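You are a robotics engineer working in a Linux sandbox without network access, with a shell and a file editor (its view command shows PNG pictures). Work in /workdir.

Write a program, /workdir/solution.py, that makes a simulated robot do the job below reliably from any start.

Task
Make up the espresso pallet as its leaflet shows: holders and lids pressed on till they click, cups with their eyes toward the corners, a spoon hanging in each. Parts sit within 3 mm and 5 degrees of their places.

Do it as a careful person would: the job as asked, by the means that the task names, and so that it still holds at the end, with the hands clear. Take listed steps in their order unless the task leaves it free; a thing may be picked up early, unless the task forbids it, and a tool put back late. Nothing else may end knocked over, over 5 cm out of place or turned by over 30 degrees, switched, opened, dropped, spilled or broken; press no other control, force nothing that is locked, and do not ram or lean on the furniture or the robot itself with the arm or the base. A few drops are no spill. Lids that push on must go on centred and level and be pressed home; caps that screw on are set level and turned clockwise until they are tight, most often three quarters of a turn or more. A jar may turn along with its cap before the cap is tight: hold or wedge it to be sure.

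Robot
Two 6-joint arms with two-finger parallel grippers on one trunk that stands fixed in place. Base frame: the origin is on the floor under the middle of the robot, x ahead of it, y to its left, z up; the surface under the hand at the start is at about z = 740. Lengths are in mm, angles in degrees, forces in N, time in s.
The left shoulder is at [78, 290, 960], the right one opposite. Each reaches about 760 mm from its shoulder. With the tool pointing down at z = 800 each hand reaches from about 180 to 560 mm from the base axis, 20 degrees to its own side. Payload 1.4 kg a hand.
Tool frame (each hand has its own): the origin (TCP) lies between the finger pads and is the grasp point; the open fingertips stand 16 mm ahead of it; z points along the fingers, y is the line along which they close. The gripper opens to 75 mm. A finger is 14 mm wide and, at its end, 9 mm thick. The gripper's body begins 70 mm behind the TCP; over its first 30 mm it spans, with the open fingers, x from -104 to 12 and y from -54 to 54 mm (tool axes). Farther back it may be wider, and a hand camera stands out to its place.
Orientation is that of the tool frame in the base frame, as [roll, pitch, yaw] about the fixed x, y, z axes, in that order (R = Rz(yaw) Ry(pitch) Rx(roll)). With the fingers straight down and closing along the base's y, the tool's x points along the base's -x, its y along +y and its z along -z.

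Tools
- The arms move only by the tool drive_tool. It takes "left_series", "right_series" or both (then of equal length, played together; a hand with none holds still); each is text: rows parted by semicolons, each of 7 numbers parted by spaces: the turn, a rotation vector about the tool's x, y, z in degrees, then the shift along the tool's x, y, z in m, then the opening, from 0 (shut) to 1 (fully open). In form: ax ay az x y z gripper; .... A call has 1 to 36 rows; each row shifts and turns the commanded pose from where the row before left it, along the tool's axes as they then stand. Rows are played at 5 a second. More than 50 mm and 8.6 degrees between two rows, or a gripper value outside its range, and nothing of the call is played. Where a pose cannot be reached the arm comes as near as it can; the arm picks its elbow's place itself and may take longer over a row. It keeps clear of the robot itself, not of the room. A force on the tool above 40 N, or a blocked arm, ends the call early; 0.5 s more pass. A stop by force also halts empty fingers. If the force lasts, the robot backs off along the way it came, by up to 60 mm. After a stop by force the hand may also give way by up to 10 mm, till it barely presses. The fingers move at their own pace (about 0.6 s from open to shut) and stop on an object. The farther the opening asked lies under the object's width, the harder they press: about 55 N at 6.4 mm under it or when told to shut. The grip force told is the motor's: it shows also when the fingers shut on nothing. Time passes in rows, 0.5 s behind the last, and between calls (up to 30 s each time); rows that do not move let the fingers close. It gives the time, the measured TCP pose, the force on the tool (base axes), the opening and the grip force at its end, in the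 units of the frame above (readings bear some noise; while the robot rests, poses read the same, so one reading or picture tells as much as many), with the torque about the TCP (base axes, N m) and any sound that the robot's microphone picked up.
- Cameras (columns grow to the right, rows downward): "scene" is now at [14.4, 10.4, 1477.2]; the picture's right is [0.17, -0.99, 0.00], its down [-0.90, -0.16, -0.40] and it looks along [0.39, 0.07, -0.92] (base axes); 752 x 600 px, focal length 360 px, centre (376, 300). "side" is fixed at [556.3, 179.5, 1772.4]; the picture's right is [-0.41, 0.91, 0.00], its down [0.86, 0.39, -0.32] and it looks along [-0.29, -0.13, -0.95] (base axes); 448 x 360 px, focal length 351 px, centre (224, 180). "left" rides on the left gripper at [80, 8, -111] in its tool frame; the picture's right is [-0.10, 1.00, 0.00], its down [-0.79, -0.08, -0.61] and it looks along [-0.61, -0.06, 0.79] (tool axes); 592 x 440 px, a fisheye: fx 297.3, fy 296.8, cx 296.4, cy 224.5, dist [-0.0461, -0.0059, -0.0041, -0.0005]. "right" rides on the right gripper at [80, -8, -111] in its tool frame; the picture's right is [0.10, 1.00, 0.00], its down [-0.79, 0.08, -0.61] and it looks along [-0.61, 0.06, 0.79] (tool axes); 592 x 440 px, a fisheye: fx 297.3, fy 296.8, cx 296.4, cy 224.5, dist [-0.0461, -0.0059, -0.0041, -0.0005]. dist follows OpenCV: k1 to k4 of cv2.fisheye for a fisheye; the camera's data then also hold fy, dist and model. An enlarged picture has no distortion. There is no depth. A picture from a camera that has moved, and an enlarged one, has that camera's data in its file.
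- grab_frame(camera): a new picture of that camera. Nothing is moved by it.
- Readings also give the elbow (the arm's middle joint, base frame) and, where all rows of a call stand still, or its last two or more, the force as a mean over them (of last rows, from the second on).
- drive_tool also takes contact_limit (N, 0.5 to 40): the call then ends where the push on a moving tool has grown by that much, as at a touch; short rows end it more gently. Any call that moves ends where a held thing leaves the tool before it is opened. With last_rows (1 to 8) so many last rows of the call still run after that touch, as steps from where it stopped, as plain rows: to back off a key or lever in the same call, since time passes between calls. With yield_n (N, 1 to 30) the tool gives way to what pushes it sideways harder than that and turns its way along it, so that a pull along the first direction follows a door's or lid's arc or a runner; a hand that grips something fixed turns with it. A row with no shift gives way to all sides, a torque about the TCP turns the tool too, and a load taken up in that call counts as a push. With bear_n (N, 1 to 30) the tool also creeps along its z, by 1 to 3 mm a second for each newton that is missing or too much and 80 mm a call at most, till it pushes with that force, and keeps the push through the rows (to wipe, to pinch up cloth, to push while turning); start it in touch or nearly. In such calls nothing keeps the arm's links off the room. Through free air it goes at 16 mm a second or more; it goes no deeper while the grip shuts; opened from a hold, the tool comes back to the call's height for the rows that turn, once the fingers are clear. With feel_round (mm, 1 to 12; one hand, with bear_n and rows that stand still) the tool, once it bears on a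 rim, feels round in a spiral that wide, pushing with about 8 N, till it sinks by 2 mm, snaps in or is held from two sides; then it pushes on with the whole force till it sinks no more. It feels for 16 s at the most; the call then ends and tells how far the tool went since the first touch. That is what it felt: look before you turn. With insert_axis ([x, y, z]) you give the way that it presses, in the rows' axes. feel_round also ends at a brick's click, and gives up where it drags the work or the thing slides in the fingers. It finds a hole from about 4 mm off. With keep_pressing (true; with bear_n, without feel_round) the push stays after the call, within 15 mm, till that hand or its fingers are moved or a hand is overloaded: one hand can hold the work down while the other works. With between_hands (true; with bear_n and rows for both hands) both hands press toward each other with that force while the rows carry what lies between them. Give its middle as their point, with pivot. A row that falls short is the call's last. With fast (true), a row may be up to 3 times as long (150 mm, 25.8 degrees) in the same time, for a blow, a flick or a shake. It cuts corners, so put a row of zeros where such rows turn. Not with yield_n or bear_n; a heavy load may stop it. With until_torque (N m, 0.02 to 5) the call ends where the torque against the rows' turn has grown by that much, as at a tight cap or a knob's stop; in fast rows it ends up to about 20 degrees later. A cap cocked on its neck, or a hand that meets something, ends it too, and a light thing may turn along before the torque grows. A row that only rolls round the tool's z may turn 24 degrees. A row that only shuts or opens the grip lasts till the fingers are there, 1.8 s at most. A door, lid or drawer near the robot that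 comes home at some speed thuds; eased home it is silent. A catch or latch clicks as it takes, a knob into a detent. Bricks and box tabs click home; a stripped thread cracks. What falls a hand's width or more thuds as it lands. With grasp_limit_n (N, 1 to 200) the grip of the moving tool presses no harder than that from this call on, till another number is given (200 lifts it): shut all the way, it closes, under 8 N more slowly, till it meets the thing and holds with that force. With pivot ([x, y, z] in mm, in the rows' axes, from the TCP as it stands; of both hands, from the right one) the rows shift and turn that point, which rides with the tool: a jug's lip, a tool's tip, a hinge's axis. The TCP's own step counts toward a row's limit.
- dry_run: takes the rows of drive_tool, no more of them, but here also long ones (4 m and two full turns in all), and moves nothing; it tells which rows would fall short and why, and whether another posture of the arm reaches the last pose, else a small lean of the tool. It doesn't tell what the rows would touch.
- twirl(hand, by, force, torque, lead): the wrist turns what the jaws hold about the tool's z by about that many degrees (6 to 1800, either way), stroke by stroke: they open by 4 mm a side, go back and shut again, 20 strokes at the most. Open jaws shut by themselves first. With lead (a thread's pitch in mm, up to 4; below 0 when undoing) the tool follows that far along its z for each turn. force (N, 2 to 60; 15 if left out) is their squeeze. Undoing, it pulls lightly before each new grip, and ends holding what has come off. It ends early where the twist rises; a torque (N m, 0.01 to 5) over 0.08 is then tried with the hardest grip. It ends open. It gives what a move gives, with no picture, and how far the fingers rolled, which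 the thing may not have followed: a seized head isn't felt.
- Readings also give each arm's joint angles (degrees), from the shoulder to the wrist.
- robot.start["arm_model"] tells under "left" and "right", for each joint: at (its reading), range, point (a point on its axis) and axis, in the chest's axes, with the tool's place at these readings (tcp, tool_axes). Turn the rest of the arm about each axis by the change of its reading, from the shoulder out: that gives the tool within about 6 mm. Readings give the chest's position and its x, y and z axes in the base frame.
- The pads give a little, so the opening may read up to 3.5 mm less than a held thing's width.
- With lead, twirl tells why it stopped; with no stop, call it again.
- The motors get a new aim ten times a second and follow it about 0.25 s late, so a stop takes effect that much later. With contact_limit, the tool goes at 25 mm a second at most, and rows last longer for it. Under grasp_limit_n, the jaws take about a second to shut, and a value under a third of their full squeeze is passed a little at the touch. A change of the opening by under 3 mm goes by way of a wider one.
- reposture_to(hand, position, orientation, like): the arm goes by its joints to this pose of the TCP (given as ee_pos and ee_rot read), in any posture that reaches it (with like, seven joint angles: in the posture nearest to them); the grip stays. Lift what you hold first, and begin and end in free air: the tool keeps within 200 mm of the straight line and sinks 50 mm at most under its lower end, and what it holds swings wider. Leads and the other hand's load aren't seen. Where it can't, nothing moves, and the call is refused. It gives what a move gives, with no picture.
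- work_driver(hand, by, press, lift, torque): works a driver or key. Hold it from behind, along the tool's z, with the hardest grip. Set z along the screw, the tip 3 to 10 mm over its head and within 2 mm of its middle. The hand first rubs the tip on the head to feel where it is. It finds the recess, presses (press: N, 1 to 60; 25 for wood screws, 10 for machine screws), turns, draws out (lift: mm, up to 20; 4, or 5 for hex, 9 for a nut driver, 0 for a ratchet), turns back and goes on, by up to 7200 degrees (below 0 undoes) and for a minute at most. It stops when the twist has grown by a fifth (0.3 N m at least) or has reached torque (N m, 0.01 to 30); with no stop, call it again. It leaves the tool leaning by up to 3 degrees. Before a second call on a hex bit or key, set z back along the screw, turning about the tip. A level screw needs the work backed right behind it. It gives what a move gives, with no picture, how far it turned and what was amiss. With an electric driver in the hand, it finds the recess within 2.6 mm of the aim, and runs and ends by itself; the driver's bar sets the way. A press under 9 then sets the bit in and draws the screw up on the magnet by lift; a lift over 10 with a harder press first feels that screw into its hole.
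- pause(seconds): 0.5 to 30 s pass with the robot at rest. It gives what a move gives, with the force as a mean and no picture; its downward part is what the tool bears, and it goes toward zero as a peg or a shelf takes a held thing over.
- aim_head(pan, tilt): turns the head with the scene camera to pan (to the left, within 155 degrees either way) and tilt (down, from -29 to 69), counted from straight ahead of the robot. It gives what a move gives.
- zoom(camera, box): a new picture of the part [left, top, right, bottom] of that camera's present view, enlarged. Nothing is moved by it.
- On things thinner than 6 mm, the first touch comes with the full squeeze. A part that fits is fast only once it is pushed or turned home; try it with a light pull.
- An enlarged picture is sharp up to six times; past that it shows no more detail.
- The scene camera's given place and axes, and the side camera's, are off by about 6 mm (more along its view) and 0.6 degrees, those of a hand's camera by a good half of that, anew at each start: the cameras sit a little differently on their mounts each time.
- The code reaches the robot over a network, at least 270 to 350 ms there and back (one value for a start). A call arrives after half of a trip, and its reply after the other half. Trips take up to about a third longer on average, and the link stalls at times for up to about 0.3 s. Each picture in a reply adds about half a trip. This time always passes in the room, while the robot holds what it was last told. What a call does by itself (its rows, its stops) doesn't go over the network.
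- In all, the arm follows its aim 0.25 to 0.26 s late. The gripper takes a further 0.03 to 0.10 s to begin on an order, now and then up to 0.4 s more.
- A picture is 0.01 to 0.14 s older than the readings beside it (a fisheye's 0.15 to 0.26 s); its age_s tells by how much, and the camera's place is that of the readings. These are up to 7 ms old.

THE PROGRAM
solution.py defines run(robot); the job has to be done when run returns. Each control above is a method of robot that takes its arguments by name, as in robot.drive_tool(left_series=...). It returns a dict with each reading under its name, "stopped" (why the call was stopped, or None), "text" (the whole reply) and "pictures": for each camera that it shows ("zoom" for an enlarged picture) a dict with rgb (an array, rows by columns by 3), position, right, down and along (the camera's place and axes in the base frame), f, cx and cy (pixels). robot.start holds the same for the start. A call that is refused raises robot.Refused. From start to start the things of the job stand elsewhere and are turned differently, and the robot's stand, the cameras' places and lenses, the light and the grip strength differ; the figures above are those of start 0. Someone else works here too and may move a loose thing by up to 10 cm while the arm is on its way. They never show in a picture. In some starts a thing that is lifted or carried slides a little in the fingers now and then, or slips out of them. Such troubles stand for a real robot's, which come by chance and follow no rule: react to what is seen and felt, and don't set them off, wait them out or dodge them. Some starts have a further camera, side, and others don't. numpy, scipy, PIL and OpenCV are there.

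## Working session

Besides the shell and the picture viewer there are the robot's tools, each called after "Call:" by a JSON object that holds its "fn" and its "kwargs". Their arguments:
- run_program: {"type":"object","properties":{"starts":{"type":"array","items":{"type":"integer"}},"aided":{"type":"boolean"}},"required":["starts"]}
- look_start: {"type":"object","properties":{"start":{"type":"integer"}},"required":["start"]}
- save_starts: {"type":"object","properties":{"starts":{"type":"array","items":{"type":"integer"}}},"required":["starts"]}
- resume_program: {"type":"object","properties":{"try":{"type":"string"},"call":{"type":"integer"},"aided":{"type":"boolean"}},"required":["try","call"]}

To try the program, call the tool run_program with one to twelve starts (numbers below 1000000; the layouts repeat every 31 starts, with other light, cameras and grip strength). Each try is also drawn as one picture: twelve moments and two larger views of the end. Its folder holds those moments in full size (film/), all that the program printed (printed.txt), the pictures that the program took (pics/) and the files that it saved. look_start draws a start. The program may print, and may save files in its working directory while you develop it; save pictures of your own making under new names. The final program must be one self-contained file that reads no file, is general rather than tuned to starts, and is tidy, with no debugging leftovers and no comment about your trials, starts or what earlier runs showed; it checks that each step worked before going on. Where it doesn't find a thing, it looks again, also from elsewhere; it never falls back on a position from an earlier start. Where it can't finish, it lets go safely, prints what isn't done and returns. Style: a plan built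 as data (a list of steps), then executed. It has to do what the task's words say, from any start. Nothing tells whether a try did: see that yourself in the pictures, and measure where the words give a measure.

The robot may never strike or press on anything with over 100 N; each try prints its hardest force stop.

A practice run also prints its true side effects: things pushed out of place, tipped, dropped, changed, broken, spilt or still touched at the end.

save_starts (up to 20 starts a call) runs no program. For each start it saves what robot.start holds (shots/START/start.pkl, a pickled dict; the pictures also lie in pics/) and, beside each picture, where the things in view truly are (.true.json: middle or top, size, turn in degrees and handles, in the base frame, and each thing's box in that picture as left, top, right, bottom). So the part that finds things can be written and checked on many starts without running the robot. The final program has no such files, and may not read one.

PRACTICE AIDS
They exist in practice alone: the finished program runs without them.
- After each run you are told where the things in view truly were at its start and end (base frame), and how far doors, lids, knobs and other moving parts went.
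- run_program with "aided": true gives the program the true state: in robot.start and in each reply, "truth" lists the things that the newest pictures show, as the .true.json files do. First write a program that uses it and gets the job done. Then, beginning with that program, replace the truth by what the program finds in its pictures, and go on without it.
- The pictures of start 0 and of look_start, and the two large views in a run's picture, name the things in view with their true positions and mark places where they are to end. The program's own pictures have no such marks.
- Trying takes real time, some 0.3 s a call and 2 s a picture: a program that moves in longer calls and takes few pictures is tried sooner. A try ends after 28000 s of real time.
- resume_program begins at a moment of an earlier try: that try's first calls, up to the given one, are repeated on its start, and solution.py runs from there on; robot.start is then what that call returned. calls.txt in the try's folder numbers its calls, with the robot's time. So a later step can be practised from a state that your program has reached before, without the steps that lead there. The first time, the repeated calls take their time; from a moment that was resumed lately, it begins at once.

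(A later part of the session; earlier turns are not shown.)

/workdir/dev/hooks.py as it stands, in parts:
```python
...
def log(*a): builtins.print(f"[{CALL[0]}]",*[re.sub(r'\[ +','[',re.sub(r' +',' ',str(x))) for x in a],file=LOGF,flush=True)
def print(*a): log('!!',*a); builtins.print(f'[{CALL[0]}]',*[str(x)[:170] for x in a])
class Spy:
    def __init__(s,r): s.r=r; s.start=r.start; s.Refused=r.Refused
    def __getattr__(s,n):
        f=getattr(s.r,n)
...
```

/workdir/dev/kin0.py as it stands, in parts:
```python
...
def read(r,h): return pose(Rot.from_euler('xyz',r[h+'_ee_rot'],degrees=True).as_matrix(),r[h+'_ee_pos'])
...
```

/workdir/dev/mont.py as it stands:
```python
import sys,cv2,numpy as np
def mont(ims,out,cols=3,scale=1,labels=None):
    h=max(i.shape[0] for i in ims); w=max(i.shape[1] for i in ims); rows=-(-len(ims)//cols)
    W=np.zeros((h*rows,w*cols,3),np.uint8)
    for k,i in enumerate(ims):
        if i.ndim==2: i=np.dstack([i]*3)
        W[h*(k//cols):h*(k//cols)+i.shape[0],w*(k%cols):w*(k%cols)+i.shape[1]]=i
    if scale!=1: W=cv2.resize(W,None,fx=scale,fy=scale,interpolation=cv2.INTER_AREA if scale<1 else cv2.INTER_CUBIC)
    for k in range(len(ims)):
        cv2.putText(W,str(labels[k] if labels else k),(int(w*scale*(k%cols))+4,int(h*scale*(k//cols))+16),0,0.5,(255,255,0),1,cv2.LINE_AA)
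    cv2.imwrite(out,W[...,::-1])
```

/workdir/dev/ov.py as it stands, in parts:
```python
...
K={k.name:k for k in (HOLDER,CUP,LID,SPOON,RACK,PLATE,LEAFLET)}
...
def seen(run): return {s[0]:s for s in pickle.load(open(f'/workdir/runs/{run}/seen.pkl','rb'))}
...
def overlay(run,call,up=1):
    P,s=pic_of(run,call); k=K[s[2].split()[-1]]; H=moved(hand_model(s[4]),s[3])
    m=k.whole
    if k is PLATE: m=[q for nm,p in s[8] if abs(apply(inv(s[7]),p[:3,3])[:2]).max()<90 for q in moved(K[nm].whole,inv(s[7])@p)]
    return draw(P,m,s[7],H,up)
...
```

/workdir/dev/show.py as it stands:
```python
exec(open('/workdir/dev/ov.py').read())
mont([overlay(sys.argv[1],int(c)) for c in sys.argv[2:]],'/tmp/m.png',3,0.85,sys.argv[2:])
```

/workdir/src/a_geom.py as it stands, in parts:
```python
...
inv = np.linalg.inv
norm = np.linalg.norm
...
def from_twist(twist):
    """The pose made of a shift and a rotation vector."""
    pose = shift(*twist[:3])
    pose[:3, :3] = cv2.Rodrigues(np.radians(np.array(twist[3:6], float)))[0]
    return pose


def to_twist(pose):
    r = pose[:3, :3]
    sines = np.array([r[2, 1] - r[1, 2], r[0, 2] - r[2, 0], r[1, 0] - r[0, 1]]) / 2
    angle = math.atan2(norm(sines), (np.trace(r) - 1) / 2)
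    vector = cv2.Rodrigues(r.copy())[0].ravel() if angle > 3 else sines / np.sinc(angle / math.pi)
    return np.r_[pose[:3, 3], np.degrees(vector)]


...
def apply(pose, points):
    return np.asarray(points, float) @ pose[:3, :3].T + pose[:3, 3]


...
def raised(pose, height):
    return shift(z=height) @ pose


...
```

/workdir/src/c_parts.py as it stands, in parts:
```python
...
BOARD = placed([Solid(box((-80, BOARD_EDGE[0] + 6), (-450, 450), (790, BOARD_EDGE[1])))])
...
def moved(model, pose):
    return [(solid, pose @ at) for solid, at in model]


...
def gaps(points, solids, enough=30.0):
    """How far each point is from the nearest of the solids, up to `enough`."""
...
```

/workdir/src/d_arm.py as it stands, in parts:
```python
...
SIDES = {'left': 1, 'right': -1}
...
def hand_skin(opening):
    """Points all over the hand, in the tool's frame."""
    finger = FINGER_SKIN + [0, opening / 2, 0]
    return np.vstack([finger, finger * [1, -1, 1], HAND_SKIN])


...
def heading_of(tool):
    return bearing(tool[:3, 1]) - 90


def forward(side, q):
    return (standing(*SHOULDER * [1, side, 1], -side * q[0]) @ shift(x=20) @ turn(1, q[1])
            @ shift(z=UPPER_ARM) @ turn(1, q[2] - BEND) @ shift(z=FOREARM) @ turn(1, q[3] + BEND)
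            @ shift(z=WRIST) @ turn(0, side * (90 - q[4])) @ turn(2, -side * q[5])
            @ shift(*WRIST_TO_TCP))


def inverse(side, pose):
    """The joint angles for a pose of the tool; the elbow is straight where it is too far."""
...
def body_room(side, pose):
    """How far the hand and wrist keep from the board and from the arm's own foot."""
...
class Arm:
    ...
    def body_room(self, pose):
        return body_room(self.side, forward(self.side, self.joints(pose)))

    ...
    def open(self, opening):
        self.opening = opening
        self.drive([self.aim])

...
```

View /tmp/m.png

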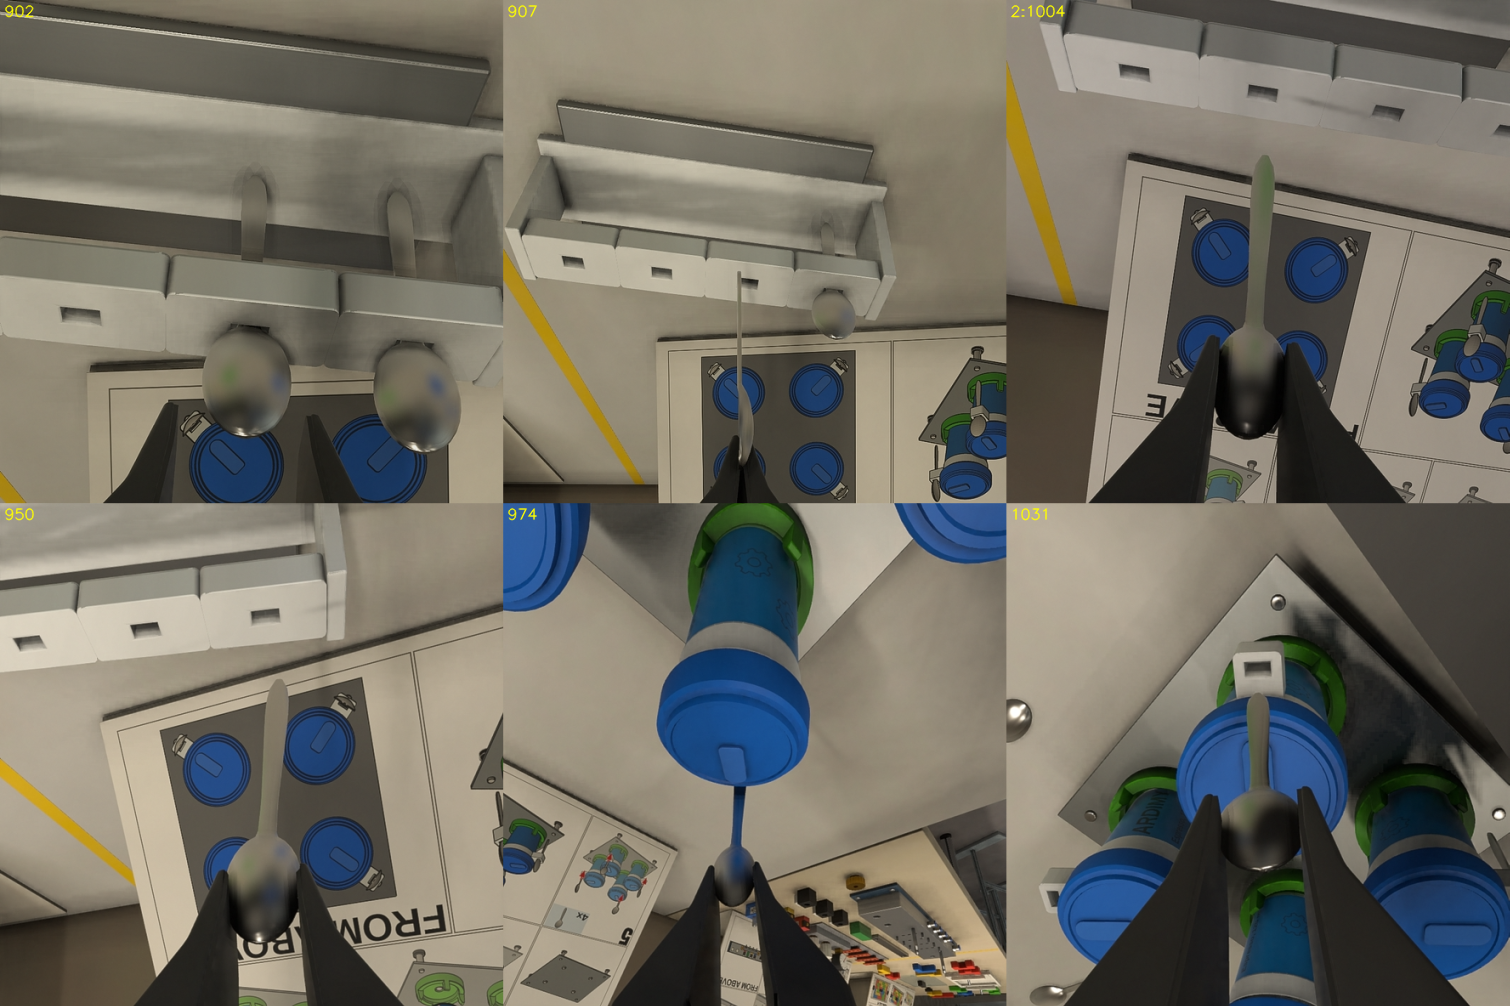

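```bash
cd /workdir; grep -H thud runs/019_start{2,31,36}/log.txt | cut -c1-170; sed -n '1005,1009p' runs/019_start2/calls.txt;  sed -n '907,910p;1033,1036p' runs/019_start31/calls.txt; grep -H SLID runs/017*/log.txt | cut -c1-150; ls dev; cat dev/t_plan.py; ls shots
```

```text
1005 2086.9 s drive_tool
1006 2088.2 s pause
1007 2089.4 s drive_tool
1008 2096.2 s drive_tool
1009 2097.5 s pause
907 1582.2 s zoom
908 1584.0 s pause
909 1585.5 s drive_tool
910 1591.6 s drive_tool
1033 1971.0 s drive_tool
1034 1972.3 s pause
1035 1973.6 s drive_tool
1036 1980.2 s drive_tool
runs/017_start0/log.txt:[217] sight_load cup w49.2 t5.2 d[6.2 -0.7 1.3 0.5 4.7 0.2] SLID 0.51/68 0.45/60 0.94/49 0.94/163
runs/017_start0/log.txt:[221] sight_load cup w49.2 t12.8 d[17.9 -0.2 0.2 0.2 13.3 -0.4] SLID 0.81/107 0.41/55 0.92/47 0.89/151
runs/017_start0/log.txt:[224] sight_load cup w49.3 t12.4 d[17.5 -0.2 -4.5 0.2 13.1 -0.1] SLID 0.43/51 0.48/60 0.81/39 0.83/134
runs/017_start0/log.txt:[231] sight_load cup w49.4 t15.1 d[23. -1.8 -11.7 1. 19.2 -0.9] SLID 0.64/83 0.47/59 0.73/37 0.74/121
runs/017_start0/log.txt:[270] sight_load cup w50.1 t2.9 d[2.7 -0.2 0.7 0.1 2.1 0.2] SLID 0.46/61 0.41/55 0.96/64 0.92/170
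runs/017_start0/log.txt:[273] sight_load cup w49.8 t11.9 d[16.4 0.9 1.8 -0.9 12.1 0.3] SLID 0.44/57 0.55/72 0.94/47 0.90/155
runs/017_start0/log.txt:[276] sight_load cup w49.4 t11.3 d[15.8 1.3 -1.2 -1. 11.7 0.5] SLID 0.55/69 0.47/60 0.92/44 0.85/143
runs/017_start0/log.txt:[285] sight_load cup w49.2 t15.4 d[23.4 1.6 -9. -1. 18.2 0.8] SLID 0.77/109 0.54/74 0.76/44 0.82/148
runs/017_start0/log.txt:[288] sight_load cup w49.4 t11.0 d[13.7 1.3 -9.7 -0.6 12.2 0.9] SLID 0.37/44 0.40/41 0.74/32 0.81/118
runs/017_start0/log.txt:[294] sight_load cup w49.3 t12.3 d[10.3 1.5 -10.3 -1.1 12.7 0.3] SLID 0.35/49 0.35/49 0.40/24 0.58/132
runs/017_start0/log.txt:[330] sight_load cup w50.1 t9.0 d[12.1 2. -2.6 -1.4 9.4 1. ] SLID 0.39/42 0.43/49 0.80/37 0.79/117
runs/017_start0/log.txt:[333] sight_load cup w49.6 t10.1 d[12.9 2.9 -5.4 -2.1 10.3 0.3] SLID 0.30/36 0.34/37 0.57/25 0.80/111
runs/017_start0/log.txt:[341] sight_load cup w49.8 t15.4 d[20.8 4. -17.3 -1.5 21.9 2.8] SLID 0.72/86 0.35/35 0.58/38 0.73/126
runs/017_start1/log.txt:[136] sight_load holder w53.6 t0.1 d[-2.5 -0.3 -1.2 -0.2 0. 0. ] SLID 0.14/8 0.23/16 0.35/32 0.86/156
runs/017_start1/log.txt:[688] sight_load spoon w17.0 t12.6 d[-1. 0.1 0.9 0.5 14. -0.7] SLID 0.94/65 0.90/63 0.93/67 0.94/64
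runs/017_start1/log.txt:[692] sight_load spoon w17.0 t2.7 d[1.2 -0.1 -0.9 -0.8 -14.8 0.6] SLID 0.74/76 0.59/64 0.50/56 0.93/94
an1.py
an2.py
body.py
build.py
cam0.py
cam1.py
cup.pkl
e1.py
e2.py
e3.py
e4.py
e5.py
e6.py
e7.py
e_common.py
ed.py
exp_spoon.py
holder.pkl
hooks.py
kin0.py
lf.py
lib.py
lid.pkl
mont.py
mv0.py
ov.py
pl1.py
sh1.py
sh2.py
sh3.py
shape.py
show.py
sm.sh
sv1.py
sv2.py
t_eye.py
t_lean.py
t_lean2.py
t_mock.py
t_plan.py
t_sp.py
exec(open('/workdir/dev/lib.py').read())
def hp(g): return f"{wrap(heading_of(g)):.0f}/{math.degrees(-math.asin(g[2,0])):.0f}"
def az(p,v): return bearing(apply(inv(p.pose if p.kind is CUP else p.base.pose),apply(v,CAMERA_AT))-[37,0,0])
for n in map(int,sys.argv[1:]):
    F=Mosaic(n); J=Job(F); B=J.bench; Pn=J.planner; L=pickle.load(open(f'/workdir/mosaic/{n}.pkl','rb'))
    t=[t for t in truth(n) if 'plate' in t['name']][0]['centre']; d=shift(*(np.array(t[:2])-L[0][1][:2,3]))
    for nm,p in L:
        if nm!='spoon': next(q for q in B.things if q.lost and q.kind.name==nm).rest(d@p,None)
    B.learn_table()
    for a in J.arms: a.read=hand_pose((260,470*a.side,1000),20*a.side); a.reaches=lambda t:True
    t0=time.process_time(); plan=make_plan(B,Pn); out=f'{n}'; last=None
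    for k,st in enumerate(plan[:26]):
        kind=st.kind
        if kind is PLATE:
            mo=Pn.plate_shift()
            if mo is not None:
                m=Pn.best_shove([p for p in B.parts if p.base is B.plate],mo); out+=f' SLIDE {mo[:2,3].round()} {m and (m.arm.name,hp(m.grasp),round(m.cost))}'; B.plate.pose=mo@B.plate.pose
            continue
        if kind is not last and k<19: out+=f' {time.process_time()-t0:.0f}s\n  {kind.name if k<18 else "check"}:'; t0=time.process_time(); last=kind
        if k>=18:
            p=J.part_at(kind,st.corner)
            if kind is CUP: m=Pn.best_shove([J.part_at(LID,st.corner)],SAME); out+=f' [tw {m and round(m.cost)}'
            else:
                m=Pn.next_move([p],*J.place_for(st)); out+=f' re {m.arm.name[0]}{hp(inv(p.base.pose)@m.tools()[1])}/{m.drop}({m.cost:.0f})' if m else ' re NONE'
                out+=' az '+','.join(f'{a.name[0]}{az(p,v):.0f}/{hp(v).split("/")[1]}' for a,v in itertools.islice(Pn.lookouts(J.arms,p),2))+']'
            continue
        for _ in range(3):
            if J.part_at(kind,st.corner): J.part_at(kind,st.corner).wanted=True; out+=';'; break
            base,off=J.place_for(st); m=J.choose(Pn.next_move,[p for p in B.all_of(kind) if not p.wanted],base,off)
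            if not m: out+=' NONE'; break
            a=m.arm; out+=f' {a.name[0]}{hp(m.grasp)}'+(f'/{m.drop}' if m.drop>0 else '')+f'({m.cost:.0f})'
            try:
                a.opening=a.width=opening_for(kind); T=raised(m.part.pose@m.grasp,HOVER); v=next(Pn.lookouts([a],m.part,heading_of(T)),None)
                if v is None: out+='!V'
                else: Pn.way(a,v[1]); a.read=v[1]
                Pn.way(a,T); a.read=raised(m.part.pose@m.grasp,LIFTS[kind]); m.part.rest(raised(m.part.pose,LIFTS[kind]),a); a.load=m.part; a.opening=a.width=kind.width
                T=raised(m.goal,LIFTS[kind])@m.grasp; Pn.way(a,T); a.read=T; J.hands.check_room(m)
            except Trouble as e: out+='!'+str(e)[:12]
            a.load=None; m.part.rest(m.goal,m.base)
            if m.base and next(Pn.lookouts(J.arms,m.part),None) is None: out+='!v'
    print(out,f'{time.process_time()-t0:.0f}s',flush=True)
0
1
10
11
2
3
4
5
6
7
8
9
```

```bash
cd /workdir; export OMP_NUM_THREADS=1 OPENBLAS_NUM_THREADS=1; cat > /tmp/a.py <<'E'
exec(open('/workdir/dev/ov.py').read())
np.set_printoptions(precision=2,suppress=True)
def jac(side,q):
    T=forward(side,q); cols=[]
    for d in np.eye(6)*.01:
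        U=forward(side,q+d); cols.append(np.r_[(U-T)[:3,3]/1000, np.radians(to_twist(U@inv(T))[3:])]/np.radians(.01))
    return np.array(cols).T
s=seen('019_start36')[547]; T0=raised(s[3],-15)
T1=from_twist([0,0,0,6.4,-9.9,0])@T0; c=s[7][:3,3]-[0,0,15]; T1[:3,3]=c+[31.9,21.6,2.1]+from_twist([0,0,0,6.4,-9.9,0])[:3,:3]@(T0[:3,3]-c)
A=raised(T0,-38)
for side in (-1,):
    q1=inverse(side,T1); qa=inverse(side,A); J=jac(side,q1); tau=J.T@[1.3,-.4,-13.6,0,0,0]
    print(q1,qa-q1,tau,tau/np.radians(qa-q1))
E
timeout 200 python3 /tmp/a.py; grep -m3 "row's line\|changed by" runs/017*/log.txt | head -5 | cut -c1-400; cat dev/lib.py | head -50; cat dev/build.py
```

```text
[ 34.03  35.06 107.03 -22.36  92.35   2.05] [-0.09  0.69 -0.28 11.38 -0.21  0.13] [-0.58  7.21  4.96  2.4   0.14 -0.05] [  370.35   594.37 -1013.47    12.11   -38.18   -22.25]
import sys,pickle,glob,json,time; sys.path.insert(0,'/workdir/dev')
from mont import mont
for _f in sorted(glob.glob('/workdir/src/[a-z]_*.py')): exec(compile(open(_f).read(),_f,'exec'))
np.set_printoptions(precision=2,suppress=True,linewidth=170)
def draw(P,model,pose,hiders=(),up=1,im=None,col=(255,0,0),rad=14):
    if im is None: im=cv2.resize(P.image.clip(0,255).astype(np.uint8),None,fx=up,fy=up,interpolation=cv2.INTER_CUBIC)
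    pts=P.outline(model,pose,hiders)[0]
    for q in P.project(apply(pose,pts)): cv2.circle(im,tuple(int(round(((v+.5)*up-.5)*16)) for v in q),rad,col,-1,cv2.LINE_AA,4)
    return im
def crop(P,im,X,size,up=1,out=440,flip=True):
    c=(P.project(np.array(X,float))+.5)*up; w=size*P.scale_at(np.array(X,float))*up/2
    M=np.array([[out/2/w,0,out/2-c[0]*out/2/w],[0,out/2/w,out/2-c[1]*out/2/w]]); im=cv2.warpAffine(im,M,(out,out),flags=cv2.INTER_LINEAR)
    return im[::-1,::-1] if flip else im
class Fake:
    def __init__(s,n): s.start=pickle.load(open(f'/workdir/shots/{n}/start.pkl','rb'))
def truth(n):
    seen={}
    for f in glob.glob(f'/workdir/shots/{n}/pics/*.true.json'):
        for t in json.load(open(f))['things']: seen[(t['name'],tuple(t['centre']))]=t
    return list(seen.values())
def loadpic(f):
    p=json.load(open(f.replace('.png','.json'))); p['rgb']=cv2.imread(f)[...,::-1].copy(); return Picture(p)
class Mosaic:
    def __init__(s,n):
        s.start=pickle.load(open(f'/workdir/shots/{n}/start.pkl','rb')); s.S=json.load(open(f'/workdir/mosaic/{n}.json')); s.M=cv2.imread(f'/workdir/mosaic/{n}.jpg')[...,::-1].copy(); s.im=cv2.imread(f'/workdir/mosaic/{n}_scene.png')[...,::-1].copy(); s.calls=0
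    def grab_frame(s,camera): s.calls+=1; return {'pictures':{'scene':dict(s.S,rgb=s.im)}}
    def zoom(s,camera,box):
        s.calls+=1; l,t,r,b=box; k=min(752/(r-l),600/(b-t)); cx=376+k*(s.S['cx']-(l+r)/2); cy=300+k*(s.S['cy']-(t+b)/2); q=k/6
        A=np.array([[q,0,cx-.5-q*(6*s.S['cx']-.5)],[0,q,cy-.5-q*(6*s.S['cy']-.5)]])
        M=s.M if q>0.7 else cv2.GaussianBlur(s.M,(0,0),0.35/q)
        return {'pictures':{'zoom':dict(s.S,f=s.S['f']*k,cx=cx,cy=cy,rgb=cv2.warpAffine(M,A,(752,600)))}}
import sys,glob
src=''.join(open(f).read() for f in sorted(glob.glob('/workdir/src/[a-z]_*.py')))
for f in sys.argv[1:]: src+='\n'+open(f).read()
open('/workdir/solution.py','w').write(src.rstrip('\n')+'\n')
```

```bash
cd /workdir; grep -h snap runs/01[79]*/log.txt | sed -E 's/.*F \[([^]]*)\].*w ([0-9.]+).*/\2 \1/' | awk '{printf "%s:%s ", ($1>56?"L":"H"), $4}'; echo; awk -F'[][]' '($2>=141 && $2<=172) || ($2>=249 && $2<=287)' runs/019_start31/log.txt | grep -E 'choose|drive|lower|line_up' | cut -c1-150; grep -h 'changed by' -r runs/01[0-8]*/printed.txt runs/00*/printed.txt 2>/dev/null | head -2 | cut -c1-500
```

```text
H:3.9 H:0.6 H:4.9 H:1.6 H:5.6 H:-0.8 H:0.1 H:2.3 L:9.3 L:12.4 L:14.1 L:8.1 H:2.3 H:1.4 H:-1.2 H:-1.1 H:-0.2 L:12.4 H:-0.5 L:14.0 H:6.0 H:0.6 H:-0.2 H:2.8 H:0.5 H:1.1 H:3.0 H:-1.3 L:9.9 L:12.4 L:9.9 L:8.9 H:-1.1 H:1.6 H:0.1 H:5.8 L:10.9 L:10.6 L:13.0 L:11.5 H:2.8 H:-0.4 H:1.6 H:-1.9 L:17.4 L:10.1 H:0.1 H:0.9 H:4.8 H:3.8 H:0.4 H:-0.3 L:10.5 L:11.8 L:12.2 
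[151]  drive {'grasp_limit_n': 200} F [-0.2, -0.3, 0.2] z 755.5 w 55.2  
[161] line_up n7 (0, 0) [0.6 0.4 9.9 0.3 0. -0.2] 
[162]  drive {'contact_limit': 7.0} F [1.8, 0.2, 1.9] z 793.4 w 55.2 row 4 the force on the tool  
[164]  drive  F [-3.2, -5.7, 9.3] z 792.5 w 55.2  
[165]  drive  F [0.1, -3.6, 13.3] z 792.0 w 55.2  
[166]  drive  F [-0.4, -3.9, 14.5] z 791.8 w 55.2  
[167]  drive  F [-0.4, -6.0, 20.4] z 791.5 w 55.2  
[168]  drive  F [1.9, -4.3, 23.6] z 791.1 w 55.2  
[169]  drive  F [1.3, -6.9, 25.9] z 790.9 w 55.2  
[170]  drive  F [1.8, -7.0, 28.6] z 789.4 w 55.2  
[171]  drive  F [0.2, -4.2, 13.4] z 793.4 w 55.2  
[171] lower [-1.5 1.4 6.9 0.8 2.1 -0.5] 
[249] choose ==== move right holder [203.5 -238.1] h-30 p-16 -> [224.8 82.2 767. ] H-30 base plate drop 0 cost 4.7 t464.8 cpu105 
[259]  drive {'grasp_limit_n': 200} F [-0.2, 0.3, 0.4] z 754.9 w 55.6  
[274] line_up n12 (0, 0) [-1.2 -0.5 8.3 -0.1 0.3 0. ] 
[275]  drive {'contact_limit': 7.0} F [-1.8, -1.5, 1.8] z 796.0 w 55.6 row 4 the force on the tool  
[278]  drive  F [-0.4, -1.8, 9.3] z 794.9 w 55.6  
[279]  drive  F [0.4, -3.1, 11.5] z 794.6 w 55.6  
[280]  drive  F [-2.3, -5.1, 13.9] z 794.4 w 55.6  
[281]  drive  F [-1.2, -5.1, 17.7] z 794.0 w 55.6  
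[282]  drive  F [1.7, -2.7, 20.1] z 793.8 w 55.6  
[283]  drive  F [0.3, -7.4, 23.8] z 793.4 w 55.6  
[284]  drive  F [1.6, -8.0, 26.9] z 793.0 w 55.6  
[285]  drive  F [0.8, -6.7, 28.3] z 792.1 w 55.6  
[286]  drive  F [0.4, -3.9, 7.3] z 796.5 w 55.6  
[286] lower [-2.9 1.8 4.8 1.2 1.3 -0.6] 
```

```bash
cd /workdir; export OMP_NUM_THREADS=1 OPENBLAS_NUM_THREADS=1; awk -F'[][]' '($2>=140 && $2<=161) || ($2>=259 && $2<=274)' runs/019_start31/log.txt | grep -E 'choose|sight_load|refit' | cut -c1-130;  timeout 200 python3 dev/show.py 019_start31 148 159 160 272 273 236
```

```text
[140] refit holder True [311.3 94.7 769.7] y7.4 t0.4 d[0.1 0.1 -0.2 0.2] 0.90/79 0.62/52 0.92/157
[140] choose ==== move right holder [219.8 -133.6] h-30 p-16 -> [236.6 -1.5 767. ] H-30 base plate drop 0 cost 3.7 t298.5 cpu82 
[144] refit holder True [218.6 -134.6 741. ] y24.4 t0.2 d[-1.2 -1.1 1. -0. ] 0.94/84 0.63/46 0.95/196
[146] refit holder True [214.7 -135.6 740.5] y24.6 t0.5 d[-3.8 -0.9 -0.5 0.2] 0.92/82 0.63/44 0.97/198
[149] refit holder True [213.7 -134.5 740.8] y24.8 t0.7 d[-1. 1.1 0.3 0.2] 0.89/80 0.63/46 0.96/200
[153] sight_load holder w55.2 t0.7 d[0.1 0.3 -0.1 -0.1 0.1 0. ] 0.81/57 0.73/51 0.71/54 0.96/183
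[155] refit plate True [269.7 44. 767.8] y7.3 t0.4 d[-4.3 -2.5 0.8 0.1] 0.92/153 0.92/153 0.88/219
[156] sight_load holder w55.2 t0.5 d[-0. -0. 0. -0. 0. 0.] 0.88/61 0.81/57 0.63/48 0.92/175
[159] refit plate True [268.8 44.8 767.8] y7.4 t0.6 d[-0.8 0.8 -0. 0.1] 0.95/163 0.91/204
[160] sight_load holder w55.2 t0.4 d[-0. -0. 0. 0. 0. -0.] 0.87/60 0.80/56 0.67/51 0.96/182
[261] sight_load holder w55.6 t1.0 d[0.2 0.3 0.5 0.2 0.3 0.1] 0.71/32 0.67/30 0.66/43 0.93/141
[263] refit plate True [271.6 44.3 767.7] y7.2 t0.3 d[-1.4 -0.8 0.7 -0.1] 0.94/136 0.93/133 0.91/234
[264] sight_load holder w55.6 t0.3 d[-0. -0. 0. -0. 0. 0.] 0.78/56 0.85/60 0.59/44 0.93/179
[266] refit plate True [271. 44.9 769.3] y7.2 t0.6 d[-0.6 0.6 1.6 -0. ] 0.92/143 0.90/209
[267] sight_load holder w55.6 t0.2 d[-0. -0. 0.1 -0. 0. 0. ] 0.82/58 0.70/49 0.56/42 0.93/178
[269] refit plate True [269.9 46. 769.5] y7.4 t0.7 d[-1.2 1.1 0.2 0.2] 0.92/142 0.92/208
[270] sight_load holder w55.6 t0.4 d[-0. -0. 0. 0. 0. 0.] 0.82/59 0.71/48 0.55/41 0.92/176
[272] refit plate True [269.3 46.4 769.5] y7.4 t0.7 d[-0.6 0.4 0. 0.1] 0.92/143 0.90/210
[273] sight_load holder w55.6 t0.4 d[-0. 0. 0. 0. 0. -0.] 0.82/58 0.74/50 0.59/44 0.93/178Traceback (most recent call last):
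  File "/workdir/dev/show.py", line 2, in <module>
    mont([overlay(sys.argv[1],int(c)) for c in sys.argv[2:]],'/tmp/m.png',3,0.85,sys.argv[2:])
          ~~~~~~~^^^^^^^^^^^^^^^^^^^^
  File "<string>", line 15, in overlay
  File "<string>", line 13, in pic_of
KeyError: 148
```

```bash
cd /workdir; export OMP_NUM_THREADS=1 OPENBLAS_NUM_THREADS=1; timeout 200 python3 dev/show.py 019_start31 149 159 160 177 272 273; awk -F'[][]' '($2>=208 && $2<=248)' runs/019_start31/log.txt | grep -E 'choose|drive|lower|line_up' | cut -c1-150
```

```text
[213]  drive {'contact_limit': 7.0} F [2.4, 0.3, -0.2] z 755.5 w 55.2 row 9 the force on the tool  
[215]  drive  F [-0.5, -2.0, 10.3] z 754.4 w 55.2  
[216] lower [-1.7 1.6 -0.2 -0. 0.8 0.6] 
[222] choose ==== move right holder [211.5 -133.7] h-15 p-16 -> [231.7 -3.3 767. ] H-15 base plate drop 0 cost 3.9 t416.6 cpu97 
[233]  drive {'grasp_limit_n': 200} F [-0.3, -1.5, 0.3] z 756.7 w 54.1  
[242] line_up n6 (0, 0) [-1.1 -0.5 9.5 -0.2 0.1 0. ] 
[243]  drive {'contact_limit': 7.0} F [3.9, 3.7, 1.6] z 787.4 w 54.1 row 5 the force on the tool  ['heard: snap']
[243] lower [-0.8 0.2 -0. 0.1 0.2 -0.3] 
```

View /tmp/m.png

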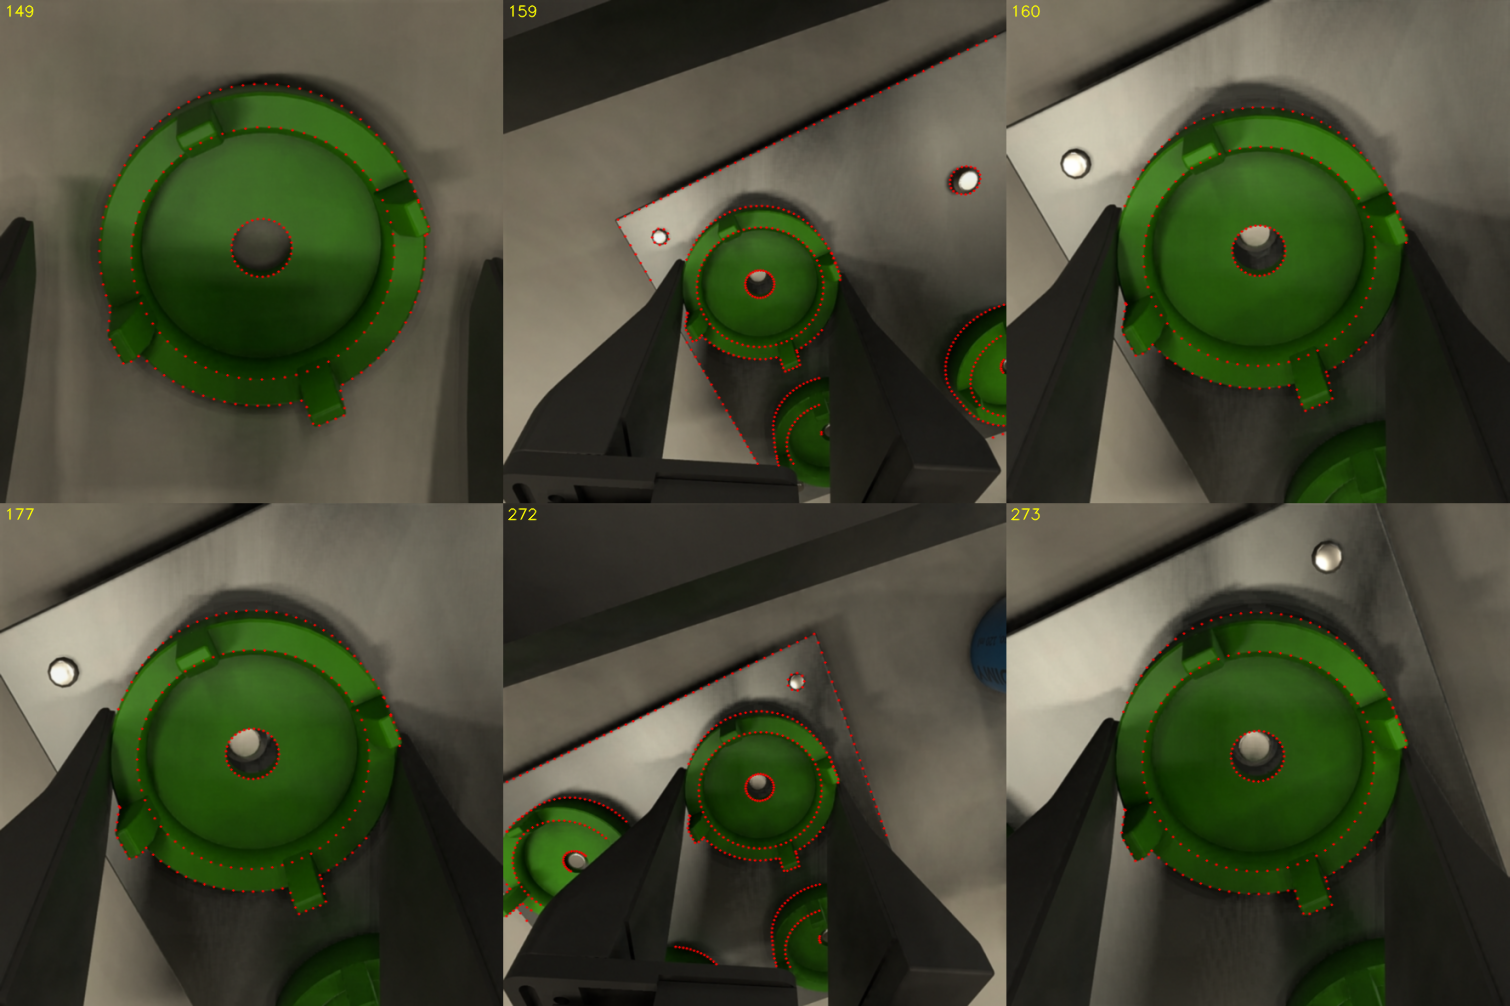

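```bash
cd /workdir; export OMP_NUM_THREADS=1 OPENBLAS_NUM_THREADS=1; cat > /tmp/a.py <<'E'
exec(open('/workdir/dev/ov.py').read())
np.set_printoptions(precision=0,suppress=True)
S=seen('019_start31')
for c in (160,241,273,[k for k in S if 368<k<374][-1],[k for k in S if 455<k<464][-1]):
    s=S[c]; T=s[3]; side=SIDES[s[1]]; P=apply(T,hand_skin(s[4])); q=inverse(side,T)
    print(c,s[2],T[:3,3],'q',q,'room',body_room(side,T),'hp',heading_of(T),math.degrees(-math.asin(T[2,0])),'offs',(inv(T)@s[7])[:3,3], [(nm,p[:2,3],round(gaps(P,moved(K[nm].bulk,p)).min())) for nm,p in s[8] if gaps(P,moved(K[nm].bulk,p)).min()<29], gaps(P,BOARD,100.).min())
E
timeout 200 python3 /tmp/a.py | sed 's/array//g'; ls runs/019_start31/film; grep -E '^\[(33[2-9]|3[4-8][0-9])\]' runs/019_start31/log.txt | grep -E 'choose|drive|lower|line_up' | cut -c1-190 | head -20
```

```text
160 load holder [235.  -4. 800.] q [ 46.  35. 106.  45.  76.  68.] room 55.02411091906262 hp -22.747287846910055 -15.465265842460607 offs [-3.  0. 20.] [('plate', ([269.,  45.]), 15), ('holder', ([317.,   8.]), 12), ('holder', ([232.,  -3.]), -1)] 48.15754123142074
241 load holder [236.  -5. 802.] q [47. 40. 98. 52. 77. 54.] room 60.83550400796415 hp -7.747058044760749 -15.71242049811432 offs [-2.  0. 22.] [('plate', ([271.,  44.]), 17), ('holder', ([319.,   6.]), 19), ('holder', ([232.,  -4.]), -2)] 50.93484075694698
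273 load holder [224.  82. 799.] q [55. 45. 88. 50. 75. 77.] room 44.388809788996724 hp -22.50789296794501 -15.440225423813173 offs [-1.  0. 22.] [('plate', ([269.,  46.]), 12), ('holder', ([221.,  84.]), -1), ('holder', ([232.,  -2.]), 10), ('holder', ([306.,  95.]), 11)] 44.234626549907944
371 load holder [225.  82. 802.] q [55. 39. 98. 41. 75. 93.] room 35.42506913299553 hp -38.26114819410174 -15.376728839809896 offs [-2.  0. 21.] [('plate', ([271.,  46.]), 15), ('holder', ([222.,  84.]), -2), ('holder', ([234.,  -2.]), 13), ('holder', ([308.,  94.]), 13)] 38.106818211949644
462 load holder [229.  81. 797.] q [ 37.  37. 108.  52.  73.  41.] room 58.638748838594495 hp 6.899518276138096 -24.312820685684503 offs [-3. -0. 21.] [('plate', ([270.,  42.]), 12), ('holder', ([223.,  80.]), -1), ('holder', ([318.,   5.]), 20), ('holder', ([233.,  -6.]), 21), ('holder', ([308.,  90.]), 12)] 54.45480492176617
00_0s.png
01_110s.png
02_282s.png
03_603s.png
04_831s.png
05_1066s.png
06_1482s.png
07_1681s.png
08_1934s.png
09_2304s.png
10_2708s.png
11_3003s.png
[336]  drive {'contact_limit': 7.0} F [0.3, 0.5, 1.5] z 755.3 w 55.6 row 9 the force on the tool  
[337]  drive  F [-0.4, 0.3, 7.9] z 754.8 w 55.6  
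[338]  drive  F [0.0, 0.7, 8.1] z 754.6 w 55.6  
[338] lower [0.3 -1.1 -0.6 0.1 1. -0.3] 
[344] choose ==== move right holder [198.1 -240.3] h-15 p-16 -> [221.2 83.5 767. ] H-15 base plate drop 0 cost 5.6 t602.8 cpu123 
[345]  drive  F [2.5, 0.9, 0.0] z 869.1 w 73.8  ["right hand out of reach, approached as far as the arm can: row 21 (row 21: the arm would meet the robot's body; short by 12.0 mm a"]
[351] choose ==== move right holder [198.1 -240.3] h-45 p-16 -> [221.2 83.5 767. ] H-45 base plate drop 0 cost 5.7 t619.6 cpu126 
[362]  drive {'grasp_limit_n': 200} F [0.4, -0.9, 0.7] z 754.6 w 54.0  
[372] line_up n7 (0, 0) [0.5 0.2 9.8 0. 0.1 -0.3] 
[373]  drive {'contact_limit': 7.0} F [1.9, 1.9, 3.0] z 796.7 w 54.0 row 4 the force on the tool  
[375]  drive  F [-0.8, -2.0, 6.9] z 795.8 w 54.0  
[376]  drive  F [-0.6, -1.1, 10.5] z 795.4 w 54.0  
[377]  drive  F [1.3, -0.4, 12.9] z 795.2 w 54.0  
[378]  drive  F [1.8, -1.3, 17.3] z 794.7 w 54.0  
[379]  drive  F [0.8, -4.2, 17.5] z 794.3 w 54.0  
[380]  drive  F [2.6, -3.1, 22.1] z 793.8 w 54.0  
[381]  drive  F [3.3, -3.1, 24.5] z 793.4 w 54.0  
[382]  drive  F [3.3, -3.9, 27.4] z 792.4 w 54.0  
[383]  drive  F [4.8, -4.1, 29.5] z 791.3 w 54.0  
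[384]  drive  F [0.2, -4.6, 8.5] z 796.2 w 54.0  
```

```bash
cd /workdir; export OMP_NUM_THREADS=1 OPENBLAS_NUM_THREADS=1; cat > /tmp/a.py <<'E'
exec(open('/workdir/dev/ov.py').read())
np.set_printoptions(precision=0,suppress=True)
rows=[]
for d in sorted(glob.glob('/workdir/runs/01[79]*')):
    run=d.split('/')[-1]; S=seen(run); L=open(d+'/log.txt').read()
    for m in re.finditer(r'\[(\d+)\] line_up n\d+ \(.*?\) \[(.*?)\] \n(?:.*\n)*?\[\d+\] lower \[(.*?)\] \n\[\d+\] seat (\w+) (\w+)',L):
        c=int(m[1]); k=m[4]
        if k=='spoon': continue
        c0=max(x for x in S if x<=c); s=S[c0]
        if not s[2].startswith('load'): continue
        pl=[p for n,p in s[8] if n=='plate'][0]; z=pl[2,3]+{'holder':0,'cup':5,'lid':72.5}[k]+float(m[3].split()[2])*(m[5]=='False')
        T=raised(s[3],z-s[7][2,3]); sk=hand_skin(s[4]); P=apply(T,sk)
        sol=[q for nm,p in s[8] if nm not in('plate',) and norm(p[:2,3]-s[7][:2,3])>20 for q in moved(K[nm].bulk,p)]
        g=gaps(P,sol); i=g.argmin(); rows.append((g[i],run[:3]+run[9:],c,k,m[5],sk[i],round(math.degrees(-math.asin(T[2,0])))))
for r in sorted(rows,key=lambda r:r[0])[:28]: print(f'{r[0]:.1f}',*r[1:])
E
timeout 300 python3 /tmp/a.py
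```

```text
6.7 0171 177 holder True [100.  26. -96.] 39
7.1 01931 463 holder True [-49.  28. -35.] -24
7.7 01931 410 holder False [-29. -36. -14.] -15
7.8 01931 391 holder False [-29.  36. -14.] -15
7.9 01931 372 holder False [-29. -36. -14.] -15
7.9 01936 147 holder True [-63. -27. -49.] -9
8.8 01931 314 holder False [-29. -37. -14.] -15
9.0 01931 294 holder False [-29. -37. -14.] -15
9.0 0175 191 holder True [-29. -37. -14.] -8
9.6 01936 305 cup True [100.  26. -96.] 38
10.0 01931 274 holder False [-29. -37. -14.] -15
10.7 0175 164 holder True [-29.  36. -14.] 0
11.1 01931 161 holder False [-29.  37. -14.] -15
11.3 01931 552 cup True [-36. -35. -21.] -8
11.3 01931 178 holder False [-36.  38. -21.] -16
11.3 01931 196 holder False [-36.  38. -21.] -15
11.5 01931 242 holder True [-43.  27. -28.] -16
14.9 0171 118 holder True [-29. -36. -14.] 7
15.0 0174 273 cup True [-43. -25. -28.] -17
15.1 01911 131 holder True [-29. -36. -14.] 8
15.6 01911 167 holder True [-23. -37.  -7.] 24
15.8 01936 548 lid False [ 8. 37.  0.] 49
16.1 0171 235 cup True [-29. -34. -14.] 8
16.2 0174 129 holder True [100.  26. -96.] 24
16.5 0192 96 holder True [  9.  39. -28.] 25
17.1 0171 387 lid True [  9. -38. -14.] 24
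17.4 0174 404 lid True [  8. -37.   0.] 24
17.7 0192 121 holder True [100.   9. -96.] 24
```

```bash
cd /workdir; export OMP_NUM_THREADS=1 OPENBLAS_NUM_THREADS=1; grep -E '^\[(107[6-9]|1080|114[4-9]|119[6-9])\]' runs/019_start31/log.txt | cut -c1-150;  grep -E '^\[(79[89]|80[01]|54[012]|6[45][0-9])\]' runs/019_start2/log.txt | cut -c1-150 | head -24; python3 - <<'E'
exec(open('/workdir/dev/ov.py').read())
L=[('019_start31',977),('019_start31',1079),('019_start31',1080),('019_start2',800),('019_start2',801),('019_start36',430)]
mont([overlay(r,c) for r,c in L],'/tmp/m.png',3,0.85,[str(x) for x in L])
E
```

```text
[1076] stays cup True 0.97/75
[1077] sight_load spoon w16.7 t5.1 d[-0.2 0.3 -0.3 -0.5 0.4 -0. ] 0.97/70 0.97/69
[1079] refit plate True [272.9 45. 767.2] y7.2 t0.3 d[0.7 1.8 -1.1 -0. ] 0.53/136 0.53/135 0.38/176
[1080] refit cup False [310.3 93.9 772.6] y50.4 t0.1 d[0. 0. 0. 0.] 0.09/8
[1080] line_up n2 (0, 0) [-1.5 -1.5 82. 0.5 0. -0.4] 
[1080] !! Trouble with the spoon at corner 1: the cup is not as it was.
[1144] refit spoon True [191.8 103.9 851. ] y-32.4 t6.2 d[-0.1 -0. 0.1 0. ] 0.91/50 0.91/50
[1146]  drive {'grasp_limit_n': 200} F [0.9, -1.2, 0.2] z 859.6 w 16.7  
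[1148] stays cup False 0.24/22
[1149]  drive {'contact_limit': 20} F [-0.9, -0.1, 1.8] z 861.6 w 16.7  
[1198] refit plate True [272.5 45.4 767.9] y7.1 t0.3 d[-0.8 3.2 -0.6 -0.7] 0.75/411 0.74/408 0.66/683
[1199] refit cup False [310. 94.2 773.5] y50.3 t0.5 d[0. 0. 0. 0.] 0.12/10
[1199] line_up n2 (0, 0) [2.2 0.9 82.5 -0.5 -0.2 0.3] 
[1199] !! Trouble with the spoon at corner 1: the cup is not as it was.
[541] lower [9.1 2.1 46.3 0.6 -2.2 -0.3] 
[542] refit plate False [421.9 104.2 768.7] y-2.7 t1.3 d[0. 0. 0. -0.] 0.35/72
[542] seat spoon EXC n15 
[542] !! Trouble with the spoon at corner 2: the plate is not where it was.
[649] lower [9.9 2.9 46.3 0.9 -2.3 -0.2] 
[650] refit plate False [422.3 105.2 769.1] y-2.8 t1.2 d[0. 0. 0. -0.] 0.39/81
[650] seat spoon EXC n16 
[650] !! Trouble with the spoon at corner 2: the plate is not where it was.
[654] refit rack True [605.9 -89.3 748.9] y2.9 t1.3 d[0.6 2.3 1. 0.8] 0.76/296 0.75/292 0.76/295
[655] sight_load spoon w17.1 t1.8 d[0.1 0. 0.1 -0. 0. 0. ] 0.87/125 0.62/84 0.60/79 0.89/127
[657] refit rack True [605. -90.1 748. ] y2.8 t1.3 d[-0.9 -0.8 -0.8 -0.1] 0.79/326 0.79/327
[658] sight_load spoon w17.1 t1.4 d[0.1 0. -0.1 -0. 0.1 0. ] 0.68/101 0.63/83 0.91/129 0.92/132
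[659] line_up n6 (0, 0) [0.2 -0.4 61. -0. 0. -0.1] 
[799] settle n1 miss [4. 3.5 9.4 1.7 -1.9 0. ] 
[800] refit plate True [426.9 124.1 776.9] y-1.6 t2.0 d[5.4 16.4 9.9 -1.5] 0.90/83 0.87/83 0.92/143
[801] refit cup False [468.9 165.7 784.6] y44.2 t2.0 d[0. 0. 0. -0.] 0.18/12
[801] line_up n2 (0, 0) [-4. -5.3 78.5 -0.8 -0.3 1.6] 
[801] !! Trouble with the spoon at corner 1: the cup is not as it was.
```

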